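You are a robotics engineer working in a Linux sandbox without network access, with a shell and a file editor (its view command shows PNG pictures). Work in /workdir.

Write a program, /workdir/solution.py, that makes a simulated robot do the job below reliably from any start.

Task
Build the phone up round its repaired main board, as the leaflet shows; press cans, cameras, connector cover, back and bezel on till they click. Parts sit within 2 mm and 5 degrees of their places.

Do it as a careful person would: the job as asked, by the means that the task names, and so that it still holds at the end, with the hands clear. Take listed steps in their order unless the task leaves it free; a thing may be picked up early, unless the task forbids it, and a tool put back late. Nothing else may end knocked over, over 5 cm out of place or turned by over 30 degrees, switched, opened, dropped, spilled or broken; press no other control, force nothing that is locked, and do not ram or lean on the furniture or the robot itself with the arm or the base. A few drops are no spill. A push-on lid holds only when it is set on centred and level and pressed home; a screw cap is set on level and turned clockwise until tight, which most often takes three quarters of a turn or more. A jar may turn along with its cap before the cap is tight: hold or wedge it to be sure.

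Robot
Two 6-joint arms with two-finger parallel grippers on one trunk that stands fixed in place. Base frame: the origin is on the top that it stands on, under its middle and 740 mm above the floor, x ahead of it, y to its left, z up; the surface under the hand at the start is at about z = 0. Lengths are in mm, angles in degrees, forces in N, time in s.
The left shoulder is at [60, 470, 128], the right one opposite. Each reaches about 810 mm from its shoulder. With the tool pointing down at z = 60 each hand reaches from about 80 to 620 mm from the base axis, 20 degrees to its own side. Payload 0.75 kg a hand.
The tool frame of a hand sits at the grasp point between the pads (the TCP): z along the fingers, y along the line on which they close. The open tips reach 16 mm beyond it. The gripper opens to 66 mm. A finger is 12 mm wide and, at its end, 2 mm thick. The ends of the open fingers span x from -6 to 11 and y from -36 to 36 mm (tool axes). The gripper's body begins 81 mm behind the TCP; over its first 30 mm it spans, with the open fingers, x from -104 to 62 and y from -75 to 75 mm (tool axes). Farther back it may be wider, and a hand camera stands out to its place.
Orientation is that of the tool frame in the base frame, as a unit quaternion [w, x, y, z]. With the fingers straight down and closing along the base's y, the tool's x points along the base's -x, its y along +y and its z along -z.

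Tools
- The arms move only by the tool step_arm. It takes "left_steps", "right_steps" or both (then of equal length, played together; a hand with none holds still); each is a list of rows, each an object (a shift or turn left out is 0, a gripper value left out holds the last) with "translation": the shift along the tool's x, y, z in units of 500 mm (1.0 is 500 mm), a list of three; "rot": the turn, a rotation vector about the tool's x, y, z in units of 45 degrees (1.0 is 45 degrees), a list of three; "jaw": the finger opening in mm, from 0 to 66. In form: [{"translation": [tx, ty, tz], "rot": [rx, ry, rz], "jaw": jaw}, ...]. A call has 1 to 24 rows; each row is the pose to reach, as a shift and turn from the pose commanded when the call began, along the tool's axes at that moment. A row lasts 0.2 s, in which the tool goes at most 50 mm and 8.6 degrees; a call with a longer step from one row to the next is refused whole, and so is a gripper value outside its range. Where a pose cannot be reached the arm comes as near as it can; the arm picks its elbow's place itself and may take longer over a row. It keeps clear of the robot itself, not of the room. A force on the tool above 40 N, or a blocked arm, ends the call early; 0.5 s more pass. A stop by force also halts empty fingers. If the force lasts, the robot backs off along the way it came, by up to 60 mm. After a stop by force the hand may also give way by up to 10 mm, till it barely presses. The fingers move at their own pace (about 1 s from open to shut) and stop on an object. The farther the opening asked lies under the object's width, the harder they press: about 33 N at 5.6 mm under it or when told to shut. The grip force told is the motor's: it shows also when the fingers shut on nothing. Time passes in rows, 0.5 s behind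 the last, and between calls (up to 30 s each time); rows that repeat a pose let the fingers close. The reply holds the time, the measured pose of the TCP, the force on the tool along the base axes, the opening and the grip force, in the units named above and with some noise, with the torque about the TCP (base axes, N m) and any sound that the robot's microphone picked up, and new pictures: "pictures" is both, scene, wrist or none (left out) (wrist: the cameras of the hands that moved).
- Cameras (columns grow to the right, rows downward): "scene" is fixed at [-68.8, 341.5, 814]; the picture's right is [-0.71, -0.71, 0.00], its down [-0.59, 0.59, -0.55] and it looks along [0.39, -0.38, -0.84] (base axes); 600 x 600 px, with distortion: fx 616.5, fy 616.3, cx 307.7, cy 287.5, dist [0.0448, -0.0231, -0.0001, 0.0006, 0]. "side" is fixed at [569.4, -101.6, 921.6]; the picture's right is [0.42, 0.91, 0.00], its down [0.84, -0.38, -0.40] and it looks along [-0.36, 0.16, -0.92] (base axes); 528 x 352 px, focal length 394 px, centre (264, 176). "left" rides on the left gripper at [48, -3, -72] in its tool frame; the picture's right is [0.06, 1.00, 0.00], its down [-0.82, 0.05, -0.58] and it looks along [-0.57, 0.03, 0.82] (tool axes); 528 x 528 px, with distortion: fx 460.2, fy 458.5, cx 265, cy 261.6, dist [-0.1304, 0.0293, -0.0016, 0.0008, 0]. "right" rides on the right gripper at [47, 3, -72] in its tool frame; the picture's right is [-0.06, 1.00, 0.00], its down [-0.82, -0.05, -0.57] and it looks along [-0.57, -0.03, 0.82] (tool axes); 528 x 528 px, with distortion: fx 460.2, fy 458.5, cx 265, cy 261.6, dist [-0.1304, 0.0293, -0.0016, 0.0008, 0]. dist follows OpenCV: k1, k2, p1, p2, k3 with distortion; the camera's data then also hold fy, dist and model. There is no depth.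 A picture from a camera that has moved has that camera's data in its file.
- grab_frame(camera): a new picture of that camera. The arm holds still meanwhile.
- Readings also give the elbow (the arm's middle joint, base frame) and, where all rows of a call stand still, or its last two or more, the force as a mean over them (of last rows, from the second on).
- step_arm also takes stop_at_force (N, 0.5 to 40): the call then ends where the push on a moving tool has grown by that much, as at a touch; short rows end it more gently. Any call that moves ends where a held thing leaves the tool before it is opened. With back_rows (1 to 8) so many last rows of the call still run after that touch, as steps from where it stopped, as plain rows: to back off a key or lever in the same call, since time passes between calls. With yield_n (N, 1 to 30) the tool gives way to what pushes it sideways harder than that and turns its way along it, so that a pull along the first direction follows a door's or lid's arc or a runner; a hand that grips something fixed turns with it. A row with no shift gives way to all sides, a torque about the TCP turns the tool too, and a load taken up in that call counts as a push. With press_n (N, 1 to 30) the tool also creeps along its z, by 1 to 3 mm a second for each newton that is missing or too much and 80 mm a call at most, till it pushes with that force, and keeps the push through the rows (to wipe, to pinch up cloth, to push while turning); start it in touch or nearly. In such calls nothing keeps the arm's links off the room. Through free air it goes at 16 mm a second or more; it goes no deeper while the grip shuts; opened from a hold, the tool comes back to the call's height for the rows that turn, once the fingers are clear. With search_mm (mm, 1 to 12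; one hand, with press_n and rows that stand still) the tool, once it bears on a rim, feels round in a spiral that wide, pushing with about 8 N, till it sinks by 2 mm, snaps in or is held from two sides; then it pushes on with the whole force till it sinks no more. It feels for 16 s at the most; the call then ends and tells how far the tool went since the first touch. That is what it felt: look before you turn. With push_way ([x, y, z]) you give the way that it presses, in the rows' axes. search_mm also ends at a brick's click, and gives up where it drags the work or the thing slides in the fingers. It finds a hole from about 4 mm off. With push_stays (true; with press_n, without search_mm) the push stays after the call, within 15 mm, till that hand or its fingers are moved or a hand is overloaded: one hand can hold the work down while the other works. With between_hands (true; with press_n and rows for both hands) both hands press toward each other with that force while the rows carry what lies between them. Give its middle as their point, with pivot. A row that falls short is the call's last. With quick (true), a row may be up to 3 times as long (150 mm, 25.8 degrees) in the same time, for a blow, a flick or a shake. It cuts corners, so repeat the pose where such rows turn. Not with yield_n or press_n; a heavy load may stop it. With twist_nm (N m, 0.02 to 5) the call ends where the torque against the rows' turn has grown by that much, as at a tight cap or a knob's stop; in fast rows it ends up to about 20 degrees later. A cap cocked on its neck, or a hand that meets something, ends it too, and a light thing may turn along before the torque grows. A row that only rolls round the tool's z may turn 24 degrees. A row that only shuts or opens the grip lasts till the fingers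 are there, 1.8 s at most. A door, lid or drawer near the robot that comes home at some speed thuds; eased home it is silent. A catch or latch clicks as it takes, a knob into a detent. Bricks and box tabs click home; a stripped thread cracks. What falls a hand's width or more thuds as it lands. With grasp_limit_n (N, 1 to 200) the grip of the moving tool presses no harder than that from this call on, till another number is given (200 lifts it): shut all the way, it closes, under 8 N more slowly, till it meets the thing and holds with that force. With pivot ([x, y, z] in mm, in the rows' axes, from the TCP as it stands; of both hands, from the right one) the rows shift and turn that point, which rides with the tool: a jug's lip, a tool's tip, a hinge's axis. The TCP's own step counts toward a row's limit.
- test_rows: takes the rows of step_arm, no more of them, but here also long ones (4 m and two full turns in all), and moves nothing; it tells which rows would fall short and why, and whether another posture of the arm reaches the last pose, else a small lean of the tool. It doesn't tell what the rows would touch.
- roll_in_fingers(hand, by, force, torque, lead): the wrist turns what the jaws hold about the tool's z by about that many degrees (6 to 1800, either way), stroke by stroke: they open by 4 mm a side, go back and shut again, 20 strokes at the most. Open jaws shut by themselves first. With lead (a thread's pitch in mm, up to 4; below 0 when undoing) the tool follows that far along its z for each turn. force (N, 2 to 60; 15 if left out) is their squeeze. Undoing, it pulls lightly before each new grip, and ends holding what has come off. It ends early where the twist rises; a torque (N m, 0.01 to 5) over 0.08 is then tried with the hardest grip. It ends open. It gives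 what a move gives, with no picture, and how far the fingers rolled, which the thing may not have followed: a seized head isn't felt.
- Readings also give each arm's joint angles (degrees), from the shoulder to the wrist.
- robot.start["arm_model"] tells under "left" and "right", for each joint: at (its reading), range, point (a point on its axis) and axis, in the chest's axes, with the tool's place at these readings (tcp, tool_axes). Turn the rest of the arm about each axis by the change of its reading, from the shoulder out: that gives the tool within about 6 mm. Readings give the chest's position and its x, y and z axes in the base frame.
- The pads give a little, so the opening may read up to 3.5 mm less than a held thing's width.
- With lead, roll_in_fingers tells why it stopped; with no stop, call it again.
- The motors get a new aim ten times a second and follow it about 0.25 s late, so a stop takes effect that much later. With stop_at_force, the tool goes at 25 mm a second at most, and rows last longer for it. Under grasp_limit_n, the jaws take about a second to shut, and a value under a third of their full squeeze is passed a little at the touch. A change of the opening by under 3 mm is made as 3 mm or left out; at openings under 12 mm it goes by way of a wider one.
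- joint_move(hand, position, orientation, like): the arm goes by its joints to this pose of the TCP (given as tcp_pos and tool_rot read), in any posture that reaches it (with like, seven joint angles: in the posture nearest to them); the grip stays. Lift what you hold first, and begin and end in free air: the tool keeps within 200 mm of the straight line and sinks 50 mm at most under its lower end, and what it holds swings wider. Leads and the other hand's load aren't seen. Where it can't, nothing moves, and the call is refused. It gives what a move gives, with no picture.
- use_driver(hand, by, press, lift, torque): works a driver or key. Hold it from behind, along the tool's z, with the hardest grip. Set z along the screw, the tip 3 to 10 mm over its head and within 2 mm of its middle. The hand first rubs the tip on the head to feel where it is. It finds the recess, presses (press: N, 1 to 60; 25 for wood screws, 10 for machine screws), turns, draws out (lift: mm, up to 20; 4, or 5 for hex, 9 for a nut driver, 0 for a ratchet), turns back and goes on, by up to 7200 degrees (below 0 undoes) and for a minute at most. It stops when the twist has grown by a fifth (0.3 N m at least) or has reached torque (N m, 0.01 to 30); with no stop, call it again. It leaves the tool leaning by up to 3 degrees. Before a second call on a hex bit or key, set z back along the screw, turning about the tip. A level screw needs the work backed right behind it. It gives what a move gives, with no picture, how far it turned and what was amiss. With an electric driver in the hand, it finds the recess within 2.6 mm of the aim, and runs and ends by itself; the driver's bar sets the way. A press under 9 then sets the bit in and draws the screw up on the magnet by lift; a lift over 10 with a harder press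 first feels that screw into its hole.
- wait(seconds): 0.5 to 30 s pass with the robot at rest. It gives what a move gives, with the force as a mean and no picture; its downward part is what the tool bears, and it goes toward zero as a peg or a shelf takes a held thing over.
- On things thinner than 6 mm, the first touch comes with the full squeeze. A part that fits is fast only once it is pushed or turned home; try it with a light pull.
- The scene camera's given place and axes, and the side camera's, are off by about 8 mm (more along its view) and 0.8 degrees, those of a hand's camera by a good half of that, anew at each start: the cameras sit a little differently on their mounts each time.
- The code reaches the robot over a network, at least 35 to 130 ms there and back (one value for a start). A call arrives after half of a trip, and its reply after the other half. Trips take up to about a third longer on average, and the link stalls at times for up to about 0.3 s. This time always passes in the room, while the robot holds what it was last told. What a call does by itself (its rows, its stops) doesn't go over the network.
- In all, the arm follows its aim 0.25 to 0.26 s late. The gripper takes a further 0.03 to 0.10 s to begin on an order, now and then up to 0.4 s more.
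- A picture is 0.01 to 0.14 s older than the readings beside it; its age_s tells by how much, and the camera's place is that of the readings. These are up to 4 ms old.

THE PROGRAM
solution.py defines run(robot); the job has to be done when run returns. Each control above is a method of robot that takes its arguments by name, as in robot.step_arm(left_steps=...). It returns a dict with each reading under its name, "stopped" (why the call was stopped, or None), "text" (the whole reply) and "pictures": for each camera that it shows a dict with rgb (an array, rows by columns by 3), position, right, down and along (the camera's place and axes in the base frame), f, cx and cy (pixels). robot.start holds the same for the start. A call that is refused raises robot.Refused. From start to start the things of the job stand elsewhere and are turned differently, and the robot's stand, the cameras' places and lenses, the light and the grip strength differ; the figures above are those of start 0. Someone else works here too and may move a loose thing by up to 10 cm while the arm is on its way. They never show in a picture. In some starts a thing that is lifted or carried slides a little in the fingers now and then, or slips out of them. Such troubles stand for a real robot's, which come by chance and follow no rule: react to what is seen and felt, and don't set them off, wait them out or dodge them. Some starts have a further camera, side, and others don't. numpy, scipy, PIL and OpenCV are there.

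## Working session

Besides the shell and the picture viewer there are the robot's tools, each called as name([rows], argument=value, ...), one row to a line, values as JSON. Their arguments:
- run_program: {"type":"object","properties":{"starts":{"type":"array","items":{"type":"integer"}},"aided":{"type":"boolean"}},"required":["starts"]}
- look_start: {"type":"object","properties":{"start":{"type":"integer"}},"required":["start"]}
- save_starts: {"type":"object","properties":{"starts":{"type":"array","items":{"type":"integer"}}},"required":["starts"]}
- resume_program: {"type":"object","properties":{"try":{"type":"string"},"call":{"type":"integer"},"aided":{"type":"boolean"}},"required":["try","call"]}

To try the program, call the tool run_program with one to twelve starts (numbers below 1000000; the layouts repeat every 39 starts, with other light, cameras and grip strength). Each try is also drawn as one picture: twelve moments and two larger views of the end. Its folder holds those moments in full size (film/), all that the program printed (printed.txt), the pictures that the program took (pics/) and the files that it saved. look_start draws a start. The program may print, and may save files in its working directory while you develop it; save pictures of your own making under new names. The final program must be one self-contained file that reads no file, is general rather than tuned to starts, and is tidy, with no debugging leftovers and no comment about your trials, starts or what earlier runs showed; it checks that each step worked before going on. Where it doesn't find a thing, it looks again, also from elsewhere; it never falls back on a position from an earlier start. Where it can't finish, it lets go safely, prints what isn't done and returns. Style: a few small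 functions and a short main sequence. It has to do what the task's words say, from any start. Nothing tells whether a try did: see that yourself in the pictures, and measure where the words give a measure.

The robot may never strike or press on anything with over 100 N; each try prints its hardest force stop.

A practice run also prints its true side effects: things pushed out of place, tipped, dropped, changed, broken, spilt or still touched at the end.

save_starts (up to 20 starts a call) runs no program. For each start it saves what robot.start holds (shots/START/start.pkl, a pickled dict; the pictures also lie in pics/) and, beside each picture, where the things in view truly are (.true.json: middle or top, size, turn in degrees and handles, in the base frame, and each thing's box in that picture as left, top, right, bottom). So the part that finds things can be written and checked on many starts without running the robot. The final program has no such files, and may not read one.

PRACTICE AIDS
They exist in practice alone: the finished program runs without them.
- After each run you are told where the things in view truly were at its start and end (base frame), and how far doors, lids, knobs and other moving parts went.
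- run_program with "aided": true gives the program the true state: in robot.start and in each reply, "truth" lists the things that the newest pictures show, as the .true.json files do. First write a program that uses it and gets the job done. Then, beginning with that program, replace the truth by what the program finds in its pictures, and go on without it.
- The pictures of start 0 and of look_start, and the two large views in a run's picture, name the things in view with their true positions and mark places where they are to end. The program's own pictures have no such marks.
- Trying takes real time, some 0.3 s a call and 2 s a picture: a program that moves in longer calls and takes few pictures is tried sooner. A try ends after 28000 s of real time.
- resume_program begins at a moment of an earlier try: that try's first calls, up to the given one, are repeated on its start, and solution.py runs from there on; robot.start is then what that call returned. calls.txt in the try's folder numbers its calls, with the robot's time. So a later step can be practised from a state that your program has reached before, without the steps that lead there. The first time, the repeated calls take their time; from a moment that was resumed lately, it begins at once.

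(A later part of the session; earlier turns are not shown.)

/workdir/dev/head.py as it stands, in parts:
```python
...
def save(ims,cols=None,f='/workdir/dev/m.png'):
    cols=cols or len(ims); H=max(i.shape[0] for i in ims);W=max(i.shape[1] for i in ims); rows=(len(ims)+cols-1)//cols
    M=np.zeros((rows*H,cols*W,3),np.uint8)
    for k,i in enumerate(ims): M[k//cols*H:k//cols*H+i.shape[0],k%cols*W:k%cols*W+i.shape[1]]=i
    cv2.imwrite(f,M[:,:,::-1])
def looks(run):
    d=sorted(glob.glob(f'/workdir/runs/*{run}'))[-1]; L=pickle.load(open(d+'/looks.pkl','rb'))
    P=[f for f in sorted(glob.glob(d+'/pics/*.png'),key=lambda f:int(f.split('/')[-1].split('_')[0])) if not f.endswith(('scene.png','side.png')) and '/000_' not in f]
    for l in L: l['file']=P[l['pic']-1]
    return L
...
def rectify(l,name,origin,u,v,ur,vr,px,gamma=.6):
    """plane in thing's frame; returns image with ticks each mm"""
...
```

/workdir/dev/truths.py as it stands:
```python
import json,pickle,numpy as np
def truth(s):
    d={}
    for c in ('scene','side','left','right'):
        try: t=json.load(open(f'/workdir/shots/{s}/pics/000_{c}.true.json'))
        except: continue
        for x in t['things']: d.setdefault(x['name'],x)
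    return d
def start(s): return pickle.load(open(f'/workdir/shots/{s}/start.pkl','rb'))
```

run_program(starts=[69,71,72,62,66,1])

```text
start 69: the program ran to its end; ended at 1023 s after 650 calls; force stops 0; side effects: none; picture: runs/049_start69/film.png
truly, at the start (base frame, mm): repaired main board middle [180.0, 172.0, 16.0], turned -90.0 degrees; phone earpiece middle [299.0, 88.0, 15.0], turned -90.0 degrees; coin motor middle [179.0, 92.0, 15.0], turned -90.0 degrees; loudspeaker box middle [355.0, 176.0, 16.0], turned -90.0 degrees; small charging board middle [354.0, 106.0, 15.0], turned -90.0 degrees; flat phone battery middle [126.0, -196.0, 15.0], turned -86.0 degrees; charging coil plate middle [206.0, -190.0, 13.0], turned -86.0 degrees; sim card carrier middle [290.0, -172.0, 15.0], turned -86.0 degrees; large shield can middle [245.0, 182.0, 14.0], turned -90.0 degrees; small shield can middle [245.0, 137.0, 14.0], turned -90.0 degrees; connector cover middle [244.0, 89.0, 14.0], turned -90.0 degrees; large camera middle [300.0, 181.0, 15.0], turned -90.0 degrees; small camera middle [300.0, 136.0, 15.0], turned -90.0 degrees; teal phone back middle [183.0, -287.0, 14.0], turned -86.0 degrees; camera bezel middle [300.0, -243.0, 14.0], turned -86.0 degrees; open phone frame middle [308.0, -50.0, 27.0], turned -90.0 degrees
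truly, at the end (base frame, mm): repaired main board middle [348.0, -51.0, 28.0], turned -90.0 degrees; phone earpiece middle [299.0, 88.0, 15.0], turned -90.0 degrees; coin motor middle [179.0, 92.0, 15.0], turned -90.0 degrees; loudspeaker box middle [355.0, 176.0, 16.0], turned -90.0 degrees; small charging board middle [354.0, 106.0, 15.0], turned -90.0 degrees; flat phone battery middle [126.0, -196.0, 15.0], turned -86.0 degrees; charging coil plate middle [206.0, -190.0, 13.0], turned -86.0 degrees; sim card carrier middle [290.0, -172.0, 15.0], turned -86.0 degrees; large shield can middle [353.0, -52.0, 27.0], turned -90.0 degrees; small shield can middle [344.0, -71.0, 27.0], turned -91.0 degrees; connector cover middle [335.0, -52.0, 27.0], turned -91.0 degrees; large camera middle [357.0, -32.0, 28.0], turned -89.0 degrees; small camera middle [340.0, -32.0, 28.0], turned -89.0 degrees; teal phone back middle [183.0, -287.0, 14.0], turned -86.0 degrees; camera bezel middle [300.0, -243.0, 14.0], turned -86.0 degrees; wide parts board middle [210.0, -240.0, 7.0], turned -86.0 degrees
BAD placed large can on main board [-0.27  0.03  0.33 -0.38  0.06  0.37]
SET large can -6.0 [-0.27  0.06  0.53 -0.38  0.08 -5.3 ]
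BAD squared large can right [-0.34  0.22  0.33  0.27 -0.17 -4.66]
spin large can right [-0.27  0.06  0.53 -5.3 ] -> [-0.34  0.22  0.33 -4.66] t=188-232 [4, 69, 0]
spin large can right [-0.34  0.22  0.33 -4.66] -> [-0.11  0.35  0.33 -0.26] t=232-263 [4, 69, 0]
DONE large can t=297
BAD placed small can on main board [-0.09 -0.17  0.38  0.02 -0.37 -0.09]
SET small can 6.0 [-0.07 -0.18  0.58  0.04 -0.37  5.89]
BAD squared small can right [ 0.04  0.03  0.   -0.1   0.11  6.48]
spin small can right [-0.07 -0.18  0.58  5.89] -> [0.04 0.03 0.   6.48] t=364-405 [4, 77, 0]
spin small can right [0.04 0.03 0.   6.48] -> [-0.06 -0.19  0.02 -0.2 ] t=405-434 [4, 77, 0]
DONE small can t=469
BAD placed large camera on main board [ 0.32  0.26 -0.28 -0.14  0.71 -0.14]
SET large camera -8.0 [ 0.36  0.21 -0.08 -0.09  0.72 -8.44]
spin large camera right [ 0.36  0.21 -0.08 -8.44] -> [-0.    0.47 -0.16  0.3 ] t=532-577 [4, 61, 0]
DONE large camera t=610
BAD placed small camera on main board [ 0.21 -0.1  -0.29  0.05  0.67 -0.95]
SET small camera -9.0 [ 0.19 -0.13 -0.09  0.1   0.66 -9.73]
spin small camera right [ 0.19 -0.13 -0.09 -9.73] -> [-0.17 -0.1   0.22 -1.53] t=673-717 [4, 65, 0]
DONE small camera t=750
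BAD placed connector cover on main board [-0.19  0.27  0.34  0.05  0.15 -0.89]
SET connector cover -12.0 [ -0.13   0.31   0.54   0.07   0.14 -13.03]
BAD squared connector cover right [-0.2   0.56  0.04  0.31  0.11 -9.03]
spin connector cover right [ -0.13   0.31   0.54 -13.03] -> [-0.2   0.56  0.04 -9.03] t=814-858 [4, 73, 1]
BAD squared connector cover right [-0.19  0.67 -0.05  0.23  0.12 -7.92]
spin connector cover right [-0.2   0.56  0.04 -9.03] -> [-0.19  0.67 -0.05 -7.92] t=858-890 [4, 73, 1]
BAD squared connector cover right [-0.14  0.65 -0.1   0.19  0.08 -6.49]
spin connector cover right [-0.19  0.67 -0.05 -7.92] -> [-0.14  0.65 -0.1  -6.49] t=890-920 [4, 73, 1]
connector cover: the connector cover cannot be gripped where it lies
confirm connector cover True [339. -50.  26.] -> [338.1 -50.7  27.2] tilt 0 t=953
spin connector cover right [ 0.11  0.37  0.6  -7.01] -> [-0.15  0.25 -0.23 -1.77] t=953-980 [4, 74, 1]
DONE connector cover t=1019
The phone is built up.

start 71: the program ran to its end; ended at 1640 s after 969 calls; force stops 1, the hardest at 40 N; side effects: none; picture: runs/049_start71/film.png
truly, at the start (base frame, mm): repaired main board middle [152.0, 257.0, 16.0], turned -116.0 degrees; phone earpiece middle [223.0, 130.0, 15.0], turned -116.0 degrees; coin motor middle [117.0, 185.0, 15.0], turned -116.0 degrees; loudspeaker box middle [311.0, 185.0, 16.0], turned -116.0 degrees; small charging board middle [280.0, 122.0, 15.0], turned -116.0 degrees; flat phone battery middle [144.0, -135.0, 15.0], turned -82.0 degrees; charging coil plate middle [223.0, -124.0, 13.0], turned -82.0 degrees; sim card carrier middle [306.0, -100.0, 15.0], turned -82.0 degrees; large shield can middle [214.0, 237.0, 14.0], turned -116.0 degrees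; small shield can middle [195.0, 197.0, 14.0], turned -116.0 degrees; connector cover middle [174.0, 154.0, 14.0], turned -116.0 degrees; large camera middle [264.0, 213.0, 15.0], turned -116.0 degrees; small camera middle [244.0, 173.0, 15.0], turned -116.0 degrees; teal phone back middle [206.0, -222.0, 14.0], turned -82.0 degrees; camera bezel middle [320.0, -171.0, 14.0], turned -82.0 degrees; thumb nut middle [341.0, -477.0, 12.0], turned -90.0 degrees
truly, at the end (base frame, mm): repaired main board middle [349.0, 0.0, 28.0], turned -90.0 degrees; phone earpiece middle [223.0, 130.0, 15.0], turned -116.0 degrees; coin motor middle [117.0, 185.0, 15.0], turned -116.0 degrees; loudspeaker box middle [311.0, 185.0, 16.0], turned -116.0 degrees; small charging board middle [280.0, 122.0, 15.0], turned -116.0 degrees; flat phone battery middle [144.0, -135.0, 15.0], turned -82.0 degrees; charging coil plate middle [223.0, -124.0, 13.0], turned -82.0 degrees; sim card carrier middle [306.0, -100.0, 15.0], turned -82.0 degrees; large shield can middle [354.0, -1.0, 27.0], turned -90.0 degrees; small shield can middle [345.0, -20.0, 27.0], turned -90.0 degrees; connector cover middle [335.0, -1.0, 27.0], turned -87.0 degrees; large camera middle [358.0, 19.0, 28.0], turned -95.0 degrees; small camera middle [341.0, 19.0, 28.0], turned -95.0 degrees; teal phone back middle [206.0, -222.0, 14.0], turned -82.0 degrees; camera bezel middle [320.0, -171.0, 14.0], turned -82.0 degrees; black spacer middle [293.0, -477.0, 10.0], turned -90.0 degrees
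 0.    0.17  8.6 ] -> [ 0.14  0.56  0.16 -4.57] t=676-713 [4, 56, 0]
BAD squared large camera left [ 0.32  0.29  0.11 -0.17  0.04  6.52]
spin large camera left [ 0.14  0.56  0.16 -4.57] -> [0.32 0.29 0.11 6.52] t=713-749 [4, 56, 0]
spin large camera left [0.32 0.29 0.11 6.52] -> [-0.35  0.17  0.24  3.11] t=749-784 [4, 56, 0]
BAD pressed large camera left [24, 57, 0] [-0.47 -0.06  0.59  0.4  -0.08  2.92]
large camera: stopped in row 4 (left hand): the force on the tool passed its limit at 40 N (the readings are from after the stop)
confirm large camera True [360.  17.  27.] -> [360.1  17.4  26.7] tilt 0 t=884
spin large camera left [-0.44  0.06  0.2   4.02] -> [ 0.35  0.27  0.15 -2.56] t=884-920 [4, 57, 0]
DONE large camera t=966
BAD placed small camera on main board [ 0.49  0.34  0.21  0.03 -0.1  -1.25]
SET small camera -7.0 [ 0.53  0.28  0.41  0.02 -0.1  -8.34]
spin small camera left [ 0.53  0.28  0.41 -8.34] -> [ 0.45  0.26  0.13 -2.36] t=1026-1064 [4, 61, 0]
BAD pressed small camera left [20, 60, 0] [-0.17 -0.03  0.2   0.38 -0.51 -1.68]
BAD pressed small camera left [28, 62, 0] [-0.2   0.15  0.27  0.41 -0.18 -2.51]
BAD pressed small camera left [32, 61, 0] [-0.28  0.19  0.24  0.75 -0.11 -2.6 ]
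spin small camera left [-0.28  0.19  0.24 -2.6 ] -> [ 0.2   0.14  0.11 -1.92] t=1208-1239 [4, 61, 0]
DONE small camera t=1279
BAD placed connector cover on main board [-0.12  0.01  0.24  0.05 -0.01 -0.1 ]
SET connector cover 9.0 [-0.12 -0.01  0.44  0.05 -0.01  9.16]
BAD squared connector cover right [-0.36  0.29 -0.05  0.01 -0.04  7.59]
spin connector cover right [-0.12 -0.01  0.44  9.16] -> [-0.36  0.29 -0.05  7.59] t=1343-1391 [4, 57, 0]
BAD squared connector cover right [-0.39  0.21 -0.17  0.04 -0.18  7.75]
spin connector cover right [-0.36  0.29 -0.05  7.59] -> [-0.39  0.21 -0.17  7.75] t=1391-1434 [4, 58, 1]
BAD squared connector cover right [-0.4   0.08 -0.08  0.1   0.15  6.31]
spin connector cover right [-0.39  0.21 -0.17  7.75] -> [-0.4   0.08 -0.08  6.31] t=1434-1478 [4, 57, 0]
connector cover: the connector cover cannot be gripped where it lies
confirm connector cover True [339.  -3.  26.] -> [338.6  -2.9  27.2] tilt 0 t=1511
BAD squared connector cover right [-0.14  0.08 -0.22  0.14 -0.05  5.65]
spin connector cover right [-0.23 -0.07  0.6   6.68] -> [-0.14  0.08 -0.22  5.65] t=1511-1545 [4, 57, 0]
spin connector cover right [-0.14  0.08 -0.22  5.65] -> [-0.16  0.17 -0.27  2.64] t=1545-1587 [4, 58, 0]
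DONE connector cover t=1636
The phone is built up.

start 72: the program ran to its end; ended at 1548 s after 911 calls; force stops 0; side effects: none; picture: runs/049_start72/film.png
truly, at the start (base frame, mm): repaired main board middle [238.0, 225.0, 16.0], turned -91.0 degrees; phone earpiece middle [356.0, 139.0, 15.0], turned -91.0 degrees; coin motor middle [236.0, 145.0, 15.0], turned -91.0 degrees; loudspeaker box middle [413.0, 226.0, 16.0], turned -91.0 degrees; small charging board middle [412.0, 156.0, 15.0], turned -91.0 degrees; flat phone battery middle [230.0, -108.0, 15.0], turned -115.0 degrees; charging coil plate middle [302.0, -142.0, 13.0], turned -115.0 degrees; sim card carrier middle [384.0, -168.0, 15.0], turned -115.0 degrees; large shield can middle [304.0, 233.0, 14.0], turned -91.0 degrees; small shield can middle [303.0, 188.0, 14.0], turned -91.0 degrees; connector cover middle [301.0, 140.0, 14.0], turned -91.0 degrees; large camera middle [359.0, 232.0, 15.0], turned -91.0 degrees; small camera middle [358.0, 187.0, 15.0], turned -91.0 degrees; teal phone back middle [234.0, -215.0, 14.0], turned -115.0 degrees; camera bezel middle [358.0, -235.0, 14.0], turned -115.0 degrees; open phone frame middle [358.0, 0.0, 27.0], turned -90.0 degrees
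truly, at the end (base frame, mm): repaired main board middle [398.0, -1.0, 28.0], turned -90.0 degrees; phone earpiece middle [356.0, 139.0, 15.0], turned -91.0 degrees; coin motor middle [236.0, 145.0, 15.0], turned -91.0 degrees; loudspeaker box middle [413.0, 226.0, 16.0], turned -91.0 degrees; small charging board middle [412.0, 156.0, 15.0], turned -91.0 degrees; flat phone battery middle [230.0, -108.0, 15.0], turned -115.0 degrees; charging coil plate middle [302.0, -142.0, 13.0], turned -115.0 degrees; sim card carrier middle [384.0, -168.0, 15.0], turned -115.0 degrees; large shield can middle [403.0, -2.0, 27.0], turned -90.0 degrees; small shield can middle [394.0, -21.0, 27.0], turned -89.0 degrees; connector cover middle [385.0, -2.0, 29.0], turned -80.0 degrees; large camera middle [407.0, 18.0, 28.0], turned -92.0 degrees; small camera middle [390.0, 18.0, 28.0], turned -90.0 degrees; teal phone back middle [234.0, -215.0, 14.0], turned -115.0 degrees; camera bezel middle [358.0, -235.0, 14.0], turned -115.0 degrees; small heat pad middle [275.0, -503.0, 10.0], turned -90.0 degrees
-0.03  0.28 -0.01  0.03  0.01  8.59]
spin connector cover right [-0.33  0.2  -0.    8.65] -> [-0.03  0.28 -0.01  8.59] t=1029-1065 [4, 47, 4]
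BAD squared connector cover right [-0.06  0.01  0.03  0.07 -0.08 10.54]
spin connector cover right [-0.03  0.28 -0.01  8.59] -> [-0.06  0.01  0.03 10.54] t=1065-1112 [4, 48, 4]
connector cover: the connector cover cannot be gripped where it lies
confirm connector cover True [386.  -3.  27.] -> [386.6  -3.   27.3] tilt 0 t=1146
BAD squared connector cover right [-0.07  0.03 -0.07 -0.05 -0.28 10.53]
spin connector cover right [ 0.12  0.07  0.6  10.16] -> [-0.07  0.03 -0.07 10.53] t=1146-1181 [4, 48, 4]
BAD squared connector cover right [-0.07  0.25 -0.05 -0.02 -0.14  8.68]
spin connector cover right [-0.07  0.03 -0.07 10.53] -> [-0.07  0.25 -0.05  8.68] t=1181-1222 [4, 48, 4]
BAD squared connector cover right [-0.1   0.25 -0.08  0.01 -0.09  8.15]
spin connector cover right [-0.07  0.25 -0.05  8.68] -> [-0.1   0.25 -0.08  8.15] t=1222-1258 [4, 47, 4]
connector cover: the connector cover cannot be gripped where it lies
confirm connector cover True [387.  -3.  27.] -> [386.6  -3.6  27.3] tilt 0 t=1292
BAD squared connector cover right [-0.02  0.06 -0.02 -0.04 -0.22  9.7 ]
spin connector cover right [ 0.12  0.19  0.6  11.05] -> [-0.02  0.06 -0.02  9.7 ] t=1292-1330 [4, 48, 4]
BAD squared connector cover right [-0.19  0.27 -0.06  0.04 -0.09  8.04]
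spin connector cover right [-0.02  0.06 -0.02  9.7 ] -> [-0.19  0.27 -0.06  8.04] t=1330-1365 [4, 48, 4]
BAD squared connector cover right [-0.09  0.05 -0.02 -0.07 -0.26  9.85]
spin connector cover right [-0.19  0.27 -0.06  8.04] -> [-0.09  0.05 -0.02  9.85] t=1365-1402 [4, 48, 4]
connector cover: the connector cover cannot be gripped where it lies
confirm connector cover True [387.  -4.  27.] -> [386.7  -3.8  27.3] tilt 0 t=1436
BAD squared connector cover right [-0.06  0.07 -0.04 -0.01 -0.21  9.85]
spin connector cover right [0.22 0.07 0.6  9.59] -> [-0.06  0.07 -0.04  9.85] t=1436-1467 [4, 48, 4]
BAD squared connector cover right [-0.07  0.33 -0.03  0.03 -0.05  8.06]
spin connector cover right [-0.06  0.07 -0.04  9.85] -> [-0.07  0.33 -0.03  8.06] t=1467-1504 [4, 48, 4]
BAD squared connector cover right [-0.06  0.4  -0.03  0.01 -0.1   8.02]
spin connector cover right [-0.07  0.33 -0.03  8.06] -> [-0.06  0.4  -0.03  8.02] t=1504-1537 [4, 48, 4]
connector cover: the connector cover cannot be gripped where it lies
Not done, as the connector cover would not go in: connector cover

start 62: the program ran to its end; ended at 1410 s after 911 calls; force stops 1, the hardest at 40 N; side effects: none; picture: runs/049_start62/film.png
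truly, at the start (base frame, mm): repaired main board middle [169.0, 203.0, 16.0], turned -108.0 degrees; phone earpiece middle [258.0, 88.0, 15.0], turned -108.0 degrees; coin motor middle [145.0, 127.0, 15.0], turned -108.0 degrees; loudspeaker box middle [338.0, 155.0, 16.0], turned -108.0 degrees; small charging board middle [316.0, 88.0, 15.0], turned -108.0 degrees; flat phone battery middle [259.0, -178.0, 15.0], turned -93.0 degrees; charging coil plate middle [339.0, -182.0, 13.0], turned -93.0 degrees; sim card carrier middle [424.0, -174.0, 15.0], turned -93.0 degrees; large shield can middle [234.0, 193.0, 14.0], turned -108.0 degrees; small shield can middle [221.0, 150.0, 14.0], turned -108.0 degrees; connector cover middle [206.0, 105.0, 14.0], turned -108.0 degrees; large camera middle [287.0, 176.0, 15.0], turned -108.0 degrees; small camera middle [273.0, 133.0, 15.0], turned -108.0 degrees; teal phone back middle [304.0, -275.0, 14.0], turned -93.0 degrees; camera bezel middle [426.0, -246.0, 14.0], turned -93.0 degrees; open phone frame middle [358.0, -50.0, 27.0], turned -90.0 degrees
truly, at the end (base frame, mm): repaired main board middle [398.0, -51.0, 28.0], turned -90.0 degrees; phone earpiece middle [258.0, 88.0, 15.0], turned -108.0 degrees; coin motor middle [145.0, 127.0, 15.0], turned -108.0 degrees; loudspeaker box middle [337.0, 155.0, 16.0], turned -108.0 degrees; small charging board middle [316.0, 88.0, 15.0], turned -108.0 degrees; flat phone battery middle [259.0, -178.0, 15.0], turned -93.0 degrees; charging coil plate middle [339.0, -182.0, 13.0], turned -93.0 degrees; sim card carrier middle [424.0, -174.0, 15.0], turned -93.0 degrees; large shield can middle [403.0, -52.0, 27.0], turned -90.0 degrees; small shield can middle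 [394.0, -71.0, 27.0], turned -90.0 degrees; connector cover middle [385.0, -52.0, 27.0], turned -90.0 degrees; large camera middle [408.0, -32.0, 28.0], turned -91.0 degrees; small camera middle [391.0, -32.0, 28.0], turned -87.0 degrees; teal phone back middle [304.0, -275.0, 14.0], turned -93.0 degrees; camera bezel middle [426.0, -246.0, 14.0], turned -93.0 degrees; wide parts board middle [337.0, -232.0, 7.0], turned -93.0 degrees
ht [-0.01 -0.03  0.16 -3.85] -> [ 0.15  0.01  0.15 -3.22] t=687-722 [4, 51, 0]
small camera: stopped in row 4 (right hand): the force on the tool passed its limit at 40 N (the readings are from after the stop)
confirm small camera True [395. -34.  27.] -> [395.4 -34.   27.2] tilt 1 t=782
DONE small camera t=818
the left hand cannot reach there
confirm connector cover True [390. -54.  27.] -> [390.7 -53.8  27.1] tilt 0 t=908
SET connector cover 12.0 [-0.08  0.54  0.6   0.    0.   14.13]
BAD squared connector cover right [-0.24  0.52  0.11 -0.01 -0.24 12.6 ]
spin connector cover right [-0.08  0.54  0.6  14.13] -> [-0.24  0.52  0.11 12.6 ] t=908-939 [4, 62, 1]
BAD squared connector cover right [ 0.04  0.3   0.01 -0.01 -0.2  11.97]
spin connector cover right [-0.24  0.52  0.11 12.6 ] -> [ 0.04  0.3   0.01 11.97] t=939-967 [4, 61, 0]
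BAD squared connector cover right [ 0.04  0.13 -0.02 -0.02 -0.2  11.84]
spin connector cover right [ 0.04  0.3   0.01 11.97] -> [ 0.04  0.13 -0.02 11.84] t=967-998 [4, 61, 0]
connector cover: the connector cover cannot be gripped where it lies
confirm connector cover True [390. -54.  26.] -> [390.1 -54.   27.1] tilt 0 t=1031
BAD squared connector cover right [-0.05  0.27 -0.03  0.01 -0.04  9.29]
spin connector cover right [ 0.2   0.05  0.6  12.15] -> [-0.05  0.27 -0.03  9.29] t=1031-1067 [4, 61, 0]
BAD squared connector cover right [-0.17  0.25 -0.08  0.04 -0.08  7.53]
spin connector cover right [-0.05  0.27 -0.03  9.29] -> [-0.17  0.25 -0.08  7.53] t=1067-1099 [4, 61, 0]
BAD squared connector cover right [-0.12  0.35 -0.04  0.04 -0.06  7.5 ]
spin connector cover right [-0.17  0.25 -0.08  7.53] -> [-0.12  0.35 -0.04  7.5 ] t=1099-1130 [4, 62, 1]
connector cover: the connector cover cannot be gripped where it lies
confirm connector cover True [390. -54.  26.] -> [389.8 -53.7  27. ] tilt 0 t=1163
BAD squared connector cover right [-0.07  0.08  0.01  0.01 -0.07  8.89]
spin connector cover right [0.03 0.09 0.6  9.56] -> [-0.07  0.08  0.01  8.89] t=1163-1202 [4, 62, 1]
BAD squared connector cover right [-0.1   0.23 -0.02 -0.    0.02  7.21]
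spin connector cover right [-0.07  0.08  0.01  8.89] -> [-0.1   0.23 -0.02  7.21] t=1202-1241 [4, 62, 0]
BAD squared connector cover right [-0.14  0.35 -0.    0.   -0.02  7.08]
spin connector cover right [-0.1   0.23 -0.02  7.21] -> [-0.14  0.35 -0.    7.08] t=1241-1276 [4, 62, 0]
grip connector cover left [0.   2.42 3.83] yaw -90 lean 32 main board
DONE connector cover t=1406
The phone is built up.

start 66: the program ran to its end; ended at 1153 s after 699 calls; force stops 0; side effects: none; picture: runs/049_start66/film.png
truly, at the start (base frame, mm): repaired main board middle [147.0, 187.0, 16.0], turned -90.0 degrees; phone earpiece middle [268.0, 105.0, 15.0], turned -90.0 degrees; coin motor middle [148.0, 107.0, 15.0], turned -90.0 degrees; loudspeaker box middle [322.0, 194.0, 16.0], turned -90.0 degrees; small charging board middle [323.0, 124.0, 15.0], turned -90.0 degrees; flat phone battery middle [238.0, -161.0, 15.0], turned -101.0 degrees; charging coil plate middle [316.0, -176.0, 13.0], turned -101.0 degrees; sim card carrier middle [402.0, -181.0, 15.0], turned -101.0 degrees; large shield can middle [212.0, 198.0, 14.0], turned -90.0 degrees; small shield can middle [213.0, 153.0, 14.0], turned -90.0 degrees; connector cover middle [213.0, 105.0, 14.0], turned -90.0 degrees; large camera middle [267.0, 198.0, 15.0], turned -90.0 degrees; small camera middle [268.0, 153.0, 15.0], turned -90.0 degrees; teal phone back middle [269.0, -264.0, 14.0], turned -101.0 degrees; camera bezel middle [393.0, -252.0, 14.0], turned -101.0 degrees; open phone frame middle [308.0, -50.0, 27.0], turned -90.0 degrees
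truly, at the end (base frame, mm): repaired main board middle [348.0, -51.0, 28.0], turned -90.0 degrees; phone earpiece middle [268.0, 105.0, 15.0], turned -90.0 degrees; coin motor middle [148.0, 107.0, 15.0], turned -90.0 degrees; loudspeaker box middle [322.0, 194.0, 16.0], turned -90.0 degrees; small charging board middle [323.0, 124.0, 15.0], turned -90.0 degrees; flat phone battery middle [238.0, -161.0, 15.0], turned -101.0 degrees; charging coil plate middle [316.0, -176.0, 13.0], turned -101.0 degrees; sim card carrier middle [402.0, -181.0, 15.0], turned -101.0 degrees; large shield can middle [353.0, -52.0, 27.0], turned -90.0 degrees; small shield can middle [344.0, -71.0, 27.0], turned -90.0 degrees; connector cover middle [335.0, -52.0, 27.0], turned -90.0 degrees; large camera middle [357.0, -32.0, 28.0], turned -87.0 degrees; small camera middle [340.0, -32.0, 28.0], turned -89.0 degrees; teal phone back middle [269.0, -264.0, 14.0], turned -101.0 degrees; camera bezel middle [393.0, -252.0, 14.0], turned -101.0 degrees; wide parts board middle [307.0, -225.0, 7.0], turned -101.0 degrees
BAD placed large can on main board [ 0.21  0.06  0.23  0.1   0.49 -0.04]
SET large can -7.0 [ 0.21  0.03  0.43  0.13  0.49 -6.85]
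BAD squared large can right [ 0.14  0.13  0.39  0.68  0.01 -6.83]
spin large can right [ 0.21  0.03  0.43 -6.85] -> [ 0.14  0.13  0.39 -6.83] t=176-219 [4, 66, 0]
BAD squared large can right [-0.01  0.22  0.22  0.33  0.06 -6.84]
spin large can right [ 0.14  0.13  0.39 -6.83] -> [-0.01  0.22  0.22 -6.84] t=219-252 [4, 67, 0]
BAD squared large can right [ 0.11  0.21  0.25  0.45  0.17 -6.58]
spin large can right [-0.01  0.22  0.22 -6.84] -> [ 0.11  0.21  0.25 -6.58] t=252-283 [4, 67, 0]
grip large can right [0.   0.   0.44] yaw -90 lean 0 main board
DONE large can t=380
BAD placed small can on main board [-0.01 -0.32  0.19  0.24  0.22 -0.43]
SET small can 8.0 [ 0.03 -0.32  0.39  0.23  0.23  7.42]
BAD squared small can right [-0.1  -0.13  0.03 -0.02  0.02  7.34]
spin small can right [ 0.03 -0.32  0.39  7.42] -> [-0.1  -0.13  0.03  7.34] t=435-476 [4, 74, 0]
spin small can right [-0.1  -0.13  0.03  7.34] -> [ 0.16 -0.03 -0.01 -0.06] t=476-509 [4, 75, 1]
DONE small can t=550
BAD placed large camera on main board [ 0.07 -0.27  0.06  0.05 -0.07 -0.93]
SET large camera -6.0 [ 0.04 -0.27  0.26  0.05 -0.07 -6.8 ]
spin large camera right [ 0.04 -0.27  0.26 -6.8 ] -> [-0.02  0.13 -0.15  2.17] t=610-654 [4, 59, 0]
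DONE large camera t=691
BAD placed small camera on main board [-0.02  0.3   0.08 -0.04  0.22  0.25]
SET small camera 8.0 [-0.05  0.29  0.28 -0.05  0.22  7.79]
spin small camera right [-0.05  0.29  0.28  7.79] -> [-0.48  0.46  0.15 -2.33] t=761-806 [4, 63, 0]
DONE small camera t=845
BAD placed connector cover on main board [-0.02  0.35  0.38 -0.   -0.04  0.6 ]
SET connector cover 12.0 [-0.1   0.34  0.58  0.   -0.04 12.83]
BAD squared connector cover right [-0.38  0.53  0.    0.03 -0.08 10.3 ]
spin connector cover right [-0.1   0.34  0.58 12.83] -> [-0.38  0.53  0.   10.3 ] t=914-954 [4, 71, 0]
BAD squared connector cover right [-0.39  0.51  0.03 -0.01 -0.09  9.96]
spin connector cover right [-0.38  0.53  0.   10.3 ] -> [-0.39  0.51  0.03  9.96] t=954-988 [4, 71, 1]
BAD squared connector cover right [-0.38  0.51  0.06  0.   -0.05 10.14]
spin connector cover right [-0.39  0.51  0.03  9.96] -> [-0.38  0.51  0.06 10.14] t=988-1025 [4, 71, 1]
grip connector cover left [0.   2.66 3.67] yaw -90 lean 24 main board
DONE connector cover t=1149
The phone is built up.

start 1: the program ran to its end; ended at 1030 s after 652 calls; force stops 0; side effects: none; picture: runs/049_start1/film.png
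truly, at the start (base frame, mm): repaired main board middle [245.0, 223.0, 16.0], turned -103.0 degrees; phone earpiece middle [344.0, 116.0, 15.0], turned -103.0 degrees; coin motor middle [227.0, 145.0, 15.0], turned -103.0 degrees; loudspeaker box middle [416.0, 190.0, 16.0], turned -103.0 degrees; small charging board middle [401.0, 121.0, 15.0], turned -103.0 degrees; flat phone battery middle [242.0, -165.0, 15.0], turned -102.0 degrees; charging coil plate middle [320.0, -182.0, 13.0], turned -102.0 degrees; sim card carrier middle [406.0, -188.0, 15.0], turned -102.0 degrees; large shield can middle [310.0, 218.0, 14.0], turned -103.0 degrees; small shield can middle [300.0, 174.0, 14.0], turned -103.0 degrees; connector cover middle [290.0, 128.0, 14.0], turned -103.0 degrees; large camera middle [364.0, 206.0, 15.0], turned -103.0 degrees; small camera middle [354.0, 163.0, 15.0], turned -103.0 degrees; teal phone back middle [271.0, -269.0, 14.0], turned -102.0 degrees; camera bezel middle [396.0, -259.0, 14.0], turned -102.0 degrees; open phone frame middle [308.0, 0.0, 27.0], turned -90.0 degrees
truly, at the end (base frame, mm): repaired main board middle [348.0, 1.0, 28.0], turned -90.0 degrees; phone earpiece middle [344.0, 116.0, 15.0], turned -103.0 degrees; coin motor middle [227.0, 145.0, 15.0], turned -103.0 degrees; loudspeaker box middle [416.0, 190.0, 16.0], turned -103.0 degrees; small charging board middle [401.0, 121.0, 15.0], turned -103.0 degrees; flat phone battery middle [242.0, -165.0, 15.0], turned -102.0 degrees; charging coil plate middle [320.0, -182.0, 13.0], turned -102.0 degrees; sim card carrier middle [406.0, -188.0, 15.0], turned -102.0 degrees; large shield can middle [353.0, 0.0, 27.0], turned -90.0 degrees; small shield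 can middle [344.0, -19.0, 27.0], turned -90.0 degrees; connector cover middle [335.0, 0.0, 27.0], turned -90.0 degrees; large camera middle [357.0, 20.0, 28.0], turned -93.0 degrees; small camera middle [340.0, 20.0, 28.0], turned -91.0 degrees; teal phone back middle [271.0, -269.0, 14.0], turned -102.0 degrees; camera bezel middle [396.0, -259.0, 14.0], turned -102.0 degrees; black spacer middle [293.0, -477.0, 10.0], turned -90.0 degrees
BAD placed large can on main board [-0.08  0.04  0.15  0.11  0.78 -0.38]
SET large can -8.0 [-0.07  0.05  0.35  0.16  0.77 -7.93]
BAD squared large can left [-0.17  0.08  0.34  0.46 -0.11 -7.71]
spin large can left [-0.07  0.05  0.35 -7.93] -> [-0.17  0.08  0.34 -7.71] t=157-188 [4, 51, 0]
BAD squared large can left [-0.27 -0.    0.28  0.31  0.16 -7.78]
spin large can left [-0.17  0.08  0.34 -7.71] -> [-0.27 -0.    0.28 -7.78] t=188-222 [4, 52, 0]
BAD squared large can left [-0.27 -0.18  0.45  0.39 -0.03 -7.06]
spin large can left [-0.27 -0.    0.28 -7.78] -> [-0.27 -0.18  0.45 -7.06] t=222-254 [4, 51, 0]
grip large can left [0.   0.   0.55] yaw -90 lean 4 main board
DONE large can t=354
BAD placed small can on main board [ 0.05  0.18  0.11 -0.12  0.33  1.32]
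SET small can -8.0 [ 0.08  0.17  0.31 -0.1   0.34 -6.61]
BAD squared small can right [-0.15  0.34  0.12  0.02  0.11 -5.91]
spin small can right [ 0.08  0.17  0.31 -6.61] -> [-0.15  0.34  0.12 -5.91] t=412-450 [4, 56, 0]
spin small can right [-0.15  0.34  0.12 -5.91] -> [0.29 0.31 0.06 0.05] t=450-484 [4, 56, 0]
DONE small can t=522
BAD placed large camera on main board [ 0.13  0.18  0.01 -0.32  0.07  2.32]
SET large camera 8.0 [ 0.11  0.19  0.21 -0.32  0.05 10.11]
spin large camera left [ 0.11  0.19  0.21 10.11] -> [-0.01  0.46 -0.16 -1.35] t=591-636 [4, 58, 0]
DONE large camera t=692
BAD placed small camera on main board [-0.   -0.19  0.12 -0.04 -0.1   1.58]
SET small camera 5.0 [ 0.02 -0.19  0.32 -0.04 -0.1   7.  ]
spin small camera left [ 0.02 -0.19  0.32  7.  ] -> [-0.13  0.03  0.08  0.31] t=751-783 [4, 63, 0]
DONE small camera t=822
the connector cover is not where it should be
confirm connector cover True [344.   8.  27.] -> [344.2   8.3  27.3] tilt 0 t=894
SET connector cover -8.0 [-0.04 -0.24  0.6   0.    0.    8.58]
BAD squared connector cover left [-0.11 -0.13  0.26  0.39  0.    8.36]
spin connector cover left [-0.04 -0.24  0.6   8.58] -> [-0.11 -0.13  0.26  8.36] t=894-930 [4, 57, 0]
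BAD squared connector cover left [-0.25 -0.06  0.13  0.32  0.15  4.87]
spin connector cover left [-0.11 -0.13  0.26  8.36] -> [-0.25 -0.06  0.13  4.87] t=930-961 [4, 57, 0]
spin connector cover left [-0.25 -0.06  0.13  4.87] -> [-0.29 -0.    0.18  0.56] t=961-992 [4, 57, 1]
DONE connector cover t=1026
The phone is built up.
```

```bash
cd /workdir && awk '/== place .*connector/{p=1} p{print; n++} /== confirm/{if(p)exit}' runs/049_start1/full.txt | cut -c1-200 | grep -v 'jig  '; cat dev/sim1.py; grep -h nudged runs/049*/full.txt | cut -c1-100 | awk '{print}' | head -70
```

```text
== place t=848 connector cover left
  v100 frame            n 281 share 0.73 [-0.13  0.02  0.03 -0.01  0.   -0.05] sd [0.23 0.24 0.14 0.23] 0.1s g2
  v100 frame            n 281 share 0.74 [-0.17  0.03  0.02 -0.    0.   -0.1 ] sd [0.64 0.65 0.14 0.55] 0.1s g1
  v100 main board       n 329 share 0.81 [-0.06 -0.03  0.    0.    0.   -0.01] sd [0.22 0.22 0.11 0.26] 0.1s g0
  v100 connector cover  n  40 share 0.88 [-0.    0.09  0.02 -0.04  0.18 -0.26] sd [0.19 0.14 0.18 0.52] 0.0s g0
  v101 frame            n 301 share 0.72 [-0.03  0.02  0.01 -0.01  0.   -0.03] sd [0.1  0.11 0.11 0.12] 0.1s g1
  v101 frame            n 301 share 0.73 [-0.08  0.04  0.   -0.    0.   -0.09] sd [0.61 0.61 0.11 0.51] 0.1s g2
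  v101 main board       n 243 share 0.77 [ 0.    0.01  0.01 -0.    0.    0.  ] sd [0.08 0.09 0.09 0.18] 0.1s g0
  v101 main board       n 243 share 0.77 [ 0.    0.03  0.01 -0.    0.    0.02] sd [0.61 0.61 0.09 0.53] 0.1s g0
  v101 connector cover  n  50 share 0.86 [-0.    0.   -0.   -0.01  0.05 -0.06] sd [0.19 0.1  0.17 0.42] 0.0s g0
  settle 4s [ 0.54  0.6  -7.07 -0.03 -0.12  0.21] -> [ 0.29 -0.26 -0.31 -0.34  0.01 -0.2 ]
  v102 frame            n 282 share 0.68 [-0.02 -0.06 -0.   -0.01  0.   -0.03] sd [0.08 0.09 0.1  0.09] 0.0s g0
  v102 frame            n 282 share 0.71 [-0.05 -0.13  0.   -0.01  0.   -0.13] sd [0.61 0.61 0.1  0.51] 0.1s g0
  v102 main board       n 145 share 0.73 [ 0.   -0.01 -0.   -0.   -0.   -0.  ] sd [0.07 0.07 0.08 0.15] 0.1s g0
  v102 main board       n 170 share 0.74 [ 0.01 -0.05 -0.   -0.   -0.   -0.02] sd [0.6  0.6  0.08 0.52] 0.1s g2
  v102 connector cover  n  39 share 0.82 [ 0.    0.    0.01  0.02  0.02 -0.02] sd [0.19 0.09 0.17 0.38] 0.0s g0
  settle 3s [ 0.16 -0.26 -1.65 -0.34  0.06 -0.2 ] -> [ 0.04  0.05  0.22 -0.11  0.14 -0.28]
  v103 frame            n 273 share 0.71 [-0.01 -0.02 -0.01 -0.    0.01 -0.01] sd [0.07 0.08 0.1  0.08] 0.1s g2
  v103 frame            n 273 share 0.71 [-0.02 -0.04 -0.01 -0.01  0.   -0.04] sd [0.6  0.61 0.1  0.51] 0.1s g0
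  v103 main board       n 127 share 0.75 [ 0.    0.01  0.   -0.    0.    0.  ] sd [0.06 0.06 0.08 0.13] 0.1s g0
  v103 main board       n 127 share 0.75 [-0.01  0.06  0.    0.    0.    0.11] sd [0.6  0.6  0.08 0.52] 0.1s g0
  v103 connector cover  n  37 share 0.80 [-0.   -0.   -0.    0.    0.03 -0.03] sd [0.19 0.09 0.17 0.36] 0.0s g0
  settle 0s [-0.    0.02 -0.05 -0.13  0.18 -0.23] -> [-0.    0.02 -0.05 -0.13  0.18 -0.23]
  v104 frame            n 419 share 0.73 [-0.06  0.04  0.01 -0.    0.   -0.06] sd [0.21 0.22 0.11 0.21] 0.1s g0
  v104 frame            n 419 share 0.73 [-0.09  0.04  0.   -0.    0.   -0.1 ] sd [0.64 0.64 0.11 0.54] 0.2s g0
  v104 main board       n 433 share 0.75 [-0.07 -0.02  0.    0.    0.    0.05] sd [0.22 0.22 0.09 0.25] 0.1s g2
  v104 main board       n 433 share 0.75 [-0.07 -0.04  0.    0.    0.    0.07] sd [0.64 0.64 0.09 0.56] 0.2s g0
  v104 connector cover  n  72 share 0.32 [-0.6   0.4   0.05 -0.01 -0.15  0.92] sd [1.   1.   0.71 2.51] 0.1s g0
  v104 connector cover  n  72 share 0.28 [ 0.12  0.05  0.01  0.01 -0.03  0.24] sd [1.17 1.17 0.71 2.55] 0.2s g0
the connector cover is not where it should be
== recover t=871 connector cover left
  v106 frame            n1151 share 0.74 [-0.09 -0.08 -0.   -0.   -0.    0.07] sd [0.71 0.71 0.15 0.71] 0.3s g1
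  v106 frame            n1151 share 0.74 [-0.09 -0.09 -0.   -0.   -0.    0.07] sd [0.93 0.93 0.15 0.87] 0.3s g1
  v107 frame            n 855 share 0.73 [ 0.02  0.04 -0.01  0.   -0.   -0.01] sd [0.13 0.16 0.15 0.14] 0.1s g0
  v107 frame            n 855 share 0.73 [ 0.05  0.07 -0.01 -0.    0.   -0.05] sd [0.61 0.62 0.15 0.52] 0.2s g1
  v108 frame            n1020 share 0.75 [ 0.01  0.02 -0.01  0.    0.   -0.02] sd [0.12 0.11 0.12 0.12] 0.1s g1
  v108 frame            n1020 share 0.75 [ 0.03  0.04 -0.01  0.    0.   -0.06] sd [0.61 0.61 0.12 0.51] 0.3s g1
  v109 left mat         n 646 share 0.62 [-0.14  0.1  -0.05  0.01  0.02  0.03] sd [0.38 0.42 0.41 0.11] 0.1s g0
== confirm t=889 connector cover left
exec(open('/workdir/dev/head.py').read())
run=sys.argv[1]; t0,t1=map(float,sys.argv[2:4])
L=pickle.load(open(sorted(glob.glob(f'/workdir/runs/*{run}'))[-1]+'/log.pkl','rb'))
for l in L:
    if t0<l['t']<t1: print('%.1f'%l['t'],l['tips'][:3,3],'aim-q',l['aim']-l['q'],'q',l['q'][[0,1,2,4]],np.array(l['F']),l['o'])
  ok nudged main board [ 0.42  0.19 -0.    0.01  0.   -0.13] 0.40->0.80
  ok nudged main board [-0.88 -0.17 -0.02  0.    0.01 -0.02] 0.49->0.75
  ok nudged main board [-0.17  0.99  0.01  0.   -0.   -0.05] 0.34->0.76
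  ok nudged main board [ 0.6  -0.31 -0.01  0.01  0.    0.06] 0.64->0.79
  ok nudged main board [ 0.42  0.3   0.    0.02 -0.02 -0.77] 0.21->0.62
  ok nudged main board [-0.87 -0.56  0.01  0.   -0.    0.45] 0.53->0.79
  ok nudged main board [-0.33 -0.13  0.01 -0.01  0.    0.13] 0.66->0.80
  ok nudged frame [-0.22  1.06 -0.07 -0.    0.01  0.23] 0.29->0.53
  ok nudged main board [-0.31 -0.75  0.02  0.08  0.01 -0.09] 0.23->0.72
  ok nudged frame [-0.53 -0.95  0.03 -0.   -0.01 -0.14] 0.39->0.65
  ok nudged main board [ 0.37  0.05  0.01 -0.02 -0.01 -0.08] 0.46->0.62
  ok nudged main board [-0.65  0.36 -0.03  0.02 -0.01 -0.35] 0.23->0.69
  ok nudged main board [-0.24 -1.13  0.01  0.01 -0.    0.14] 0.23->0.81
  ok nudged small camera [ 0.77  0.14  0.01  0.01  0.01 -0.01] 0.64->0.81
  ok nudged main board [ 0.73 -0.09  0.   -0.    0.    0.03] 0.64->0.82
  ok nudged main board [-1.13  0.09 -0.01  0.    0.   -0.11] 0.64->0.85
  ok nudged frame [-0.33  0.02 -0.02  0.    0.    0.15] 0.32->0.57
  ok nudged main board [ 0.83  0.1  -0.02 -0.    0.    0.04] 0.52->0.81
  ok nudged main board [-0.05 -0.44 -0.01 -0.   -0.    0.01] 0.52->0.90
  ok nudged frame [ 0.04  0.69  0.01 -0.    0.    0.22] 0.36->0.69
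  ok nudged main board [-0.63  0.18  0.01  0.   -0.   -0.29] 0.26->0.72
  ok nudged frame [-0.31  0.17 -0.03 -0.    0.    0.15] 0.35->0.60
  ok nudged main board [-0.6  -0.17  0.01  0.   -0.01  0.02] 0.31->0.82
  ok nudged frame [-0.42  0.19  0.02 -0.01  0.    0.22] 0.37->0.72
  ok nudged main board [-0.69 -0.01  0.01 -0.   -0.    0.06] 0.42->0.80
  ok nudged main board [ 0.75  0.1   0.03 -0.11 -0.03  0.7 ] 0.45->0.70
  ok nudged main board [-0.44 -0.57  0.01  0.04  0.03  0.58] 0.18->0.66
  ok nudged main board [ 0.63 -0.14  0.02  0.   -0.   -0.07] 0.50->0.71
  ok nudged main board [ 0.9  -0.33  0.   -0.01  0.    0.26] 0.47->0.80
  ok nudged main board [-1.39  0.16 -0.01  0.01 -0.02  0.52] 0.17->0.69
  ok nudged main board [ 0.25  0.33  0.01  0.   -0.01 -0.21] 0.29->0.59
  ok nudged main board [ 0.85  0.03 -0.01  0.   -0.   -0.06] 0.50->0.82
  ok nudged main board [-1.48 -0.05 -0.    0.    0.   -0.16] 0.45->0.71
  ok nudged frame [-0.37  0.15  0.    0.   -0.01  0.02] 0.38->0.53
  ok nudged main board [ 0.12  0.69  0.01 -0.01 -0.05 -0.12] 0.34->0.75
  ok nudged main board [ 0.04  0.24  0.    0.   -0.    0.03] 0.66->0.82
  ok nudged main board [-0.02 -0.32 -0.    0.    0.    0.01] 0.61->0.90
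  ok nudged frame [-0.55 -0.23  0.01  0.   -0.   -0.03] 0.49->0.74
  ok nudged main board [-1.2  -0.38  0.01 -0.01 -0.01 -0.09] 0.14->0.78
  ok nudged main board [ 0.9  -0.37 -0.   -0.01  0.    0.07] 0.47->0.80
  ok nudged main board [ 0.06  0.43 -0.01  0.   -0.   -0.09] 0.48->0.63
  ok nudged main board [-0.86 -0.12 -0.    0.   -0.    0.01] 0.49->0.79
  ok nudged main board [ 0.52  0.7   0.01 -0.    0.   -0.02] 0.54->0.72
  ok nudged main board [-0.83 -0.05 -0.01 -0.   -0.    0.02] 0.51->0.80
  ok nudged main board [ 0.71 -0.02 -0.   -0.   -0.   -0.01] 0.55->0.78
  ok nudged main board [-0.88 -0.02 -0.    0.   -0.    0.11] 0.51->0.84
  ok nudged frame [-0.02  0.39  0.04 -0.01 -0.01  0.36] 0.39->0.52
  ok nudged main board [ 0.78  0.32 -0.01  0.   -0.    0.19] 0.32->0.85
  ok nudged main board [-0.91 -0.32  0.    0.   -0.   -0.04] 0.50->0.85
  ok nudged connector cover [ 0.63 -0.07  0.24 -0.03 -0.01  0.14] 0.48->0.75
  ok nudged connector cover [ 0.69 -0.13  0.23 -0.1   0.08 -0.16] 0.44->0.75
  ok nudged connector cover [ 0.71 -0.08  0.29  0.08 -0.    0.03] 0.50->0.78
```

```bash
cd /workdir && python3 dev/sim1.py 049_start1 860 872; python3 - <<'E'
import cv2,numpy as np,sys
sys.path.insert(0,'/workdir/dev')
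from head import *
ims=[]
for run,nos in (('049_start1',(103,104,110)),('048_start69',(77,78,84))):
    L=looks(run)
    for n in nos:
        l=[x for x in L if x['no']==n][0]
        ims.append(rectify(l,'main board',(0,0,3.7),(1,0,0),(0,-1,0),(-26,28),(-5,28),10))
save(ims,3)
E
```

```text
860.3 [345.18   8.02  32.31] aim-q [-0.09 -0.24  0.35  0.2  -0.4  -0.33] q [57.97 43.08 57.98 78.84] [ 2.6 -3.8 -1. ] 19.6
861.8 [345.82   7.2   30.67] aim-q [-0.04 -0.2   0.5   0.09 -0.24 -0.34] q [57.92 43.09 58.3  78.17] [ 10.2 -16.6   2.8] 19.6
862.7 [345.42   7.72  30.38] aim-q [-0.07 -0.46  0.03  0.16  0.39 -0.38] q [57.95 43.03 58.47 78.15] [ 3.3 -6.4 -2.4] 19.6
863.7 [345.42   7.72  30.58] aim-q [-0.09 -0.25 -0.1   0.16  0.32 -0.41] q [57.95 43.02 58.45 78.18] [ 2.5 -2.6 -2.9] 19.6
864.4 [345.42   7.72  30.68] aim-q [-0.07 -0.2   0.03  0.16  0.13 -0.39] q [57.95 43.01 58.44 78.2 ] [ 1.4 -2.  -2.4] 19.6
866.2 [345.56   7.73  31.05] aim-q [-0.06 -0.19  0.09  0.16  0.07 -0.38] q [57.94 43.01 58.39 78.25] [ 0.3 -2.9 -1.4] 22.7
868.6 [345.79   7.16  53.99] aim-q [-0.05 -0.31  0.18  0.11  0.05 -0.31] q [58.01 42.28 55.29 82.16] [ 11.1 -17.6   1.5] 22.7
870.4 [345.79   7.16  53.99] aim-q [-0.05 -0.31  0.18  0.11  0.05 -0.31] q [58.01 42.28 55.29 82.16] [-0.7  0.1 -3.3] 66.1
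871.2 [345.78   7.13  54.18] aim-q [-0.03 -0.22  0.04  0.04  0.19 -0.27] q [57.98 42.19 55.43 82.03] [ 0.7  0.4 -3.5] 66.1
```

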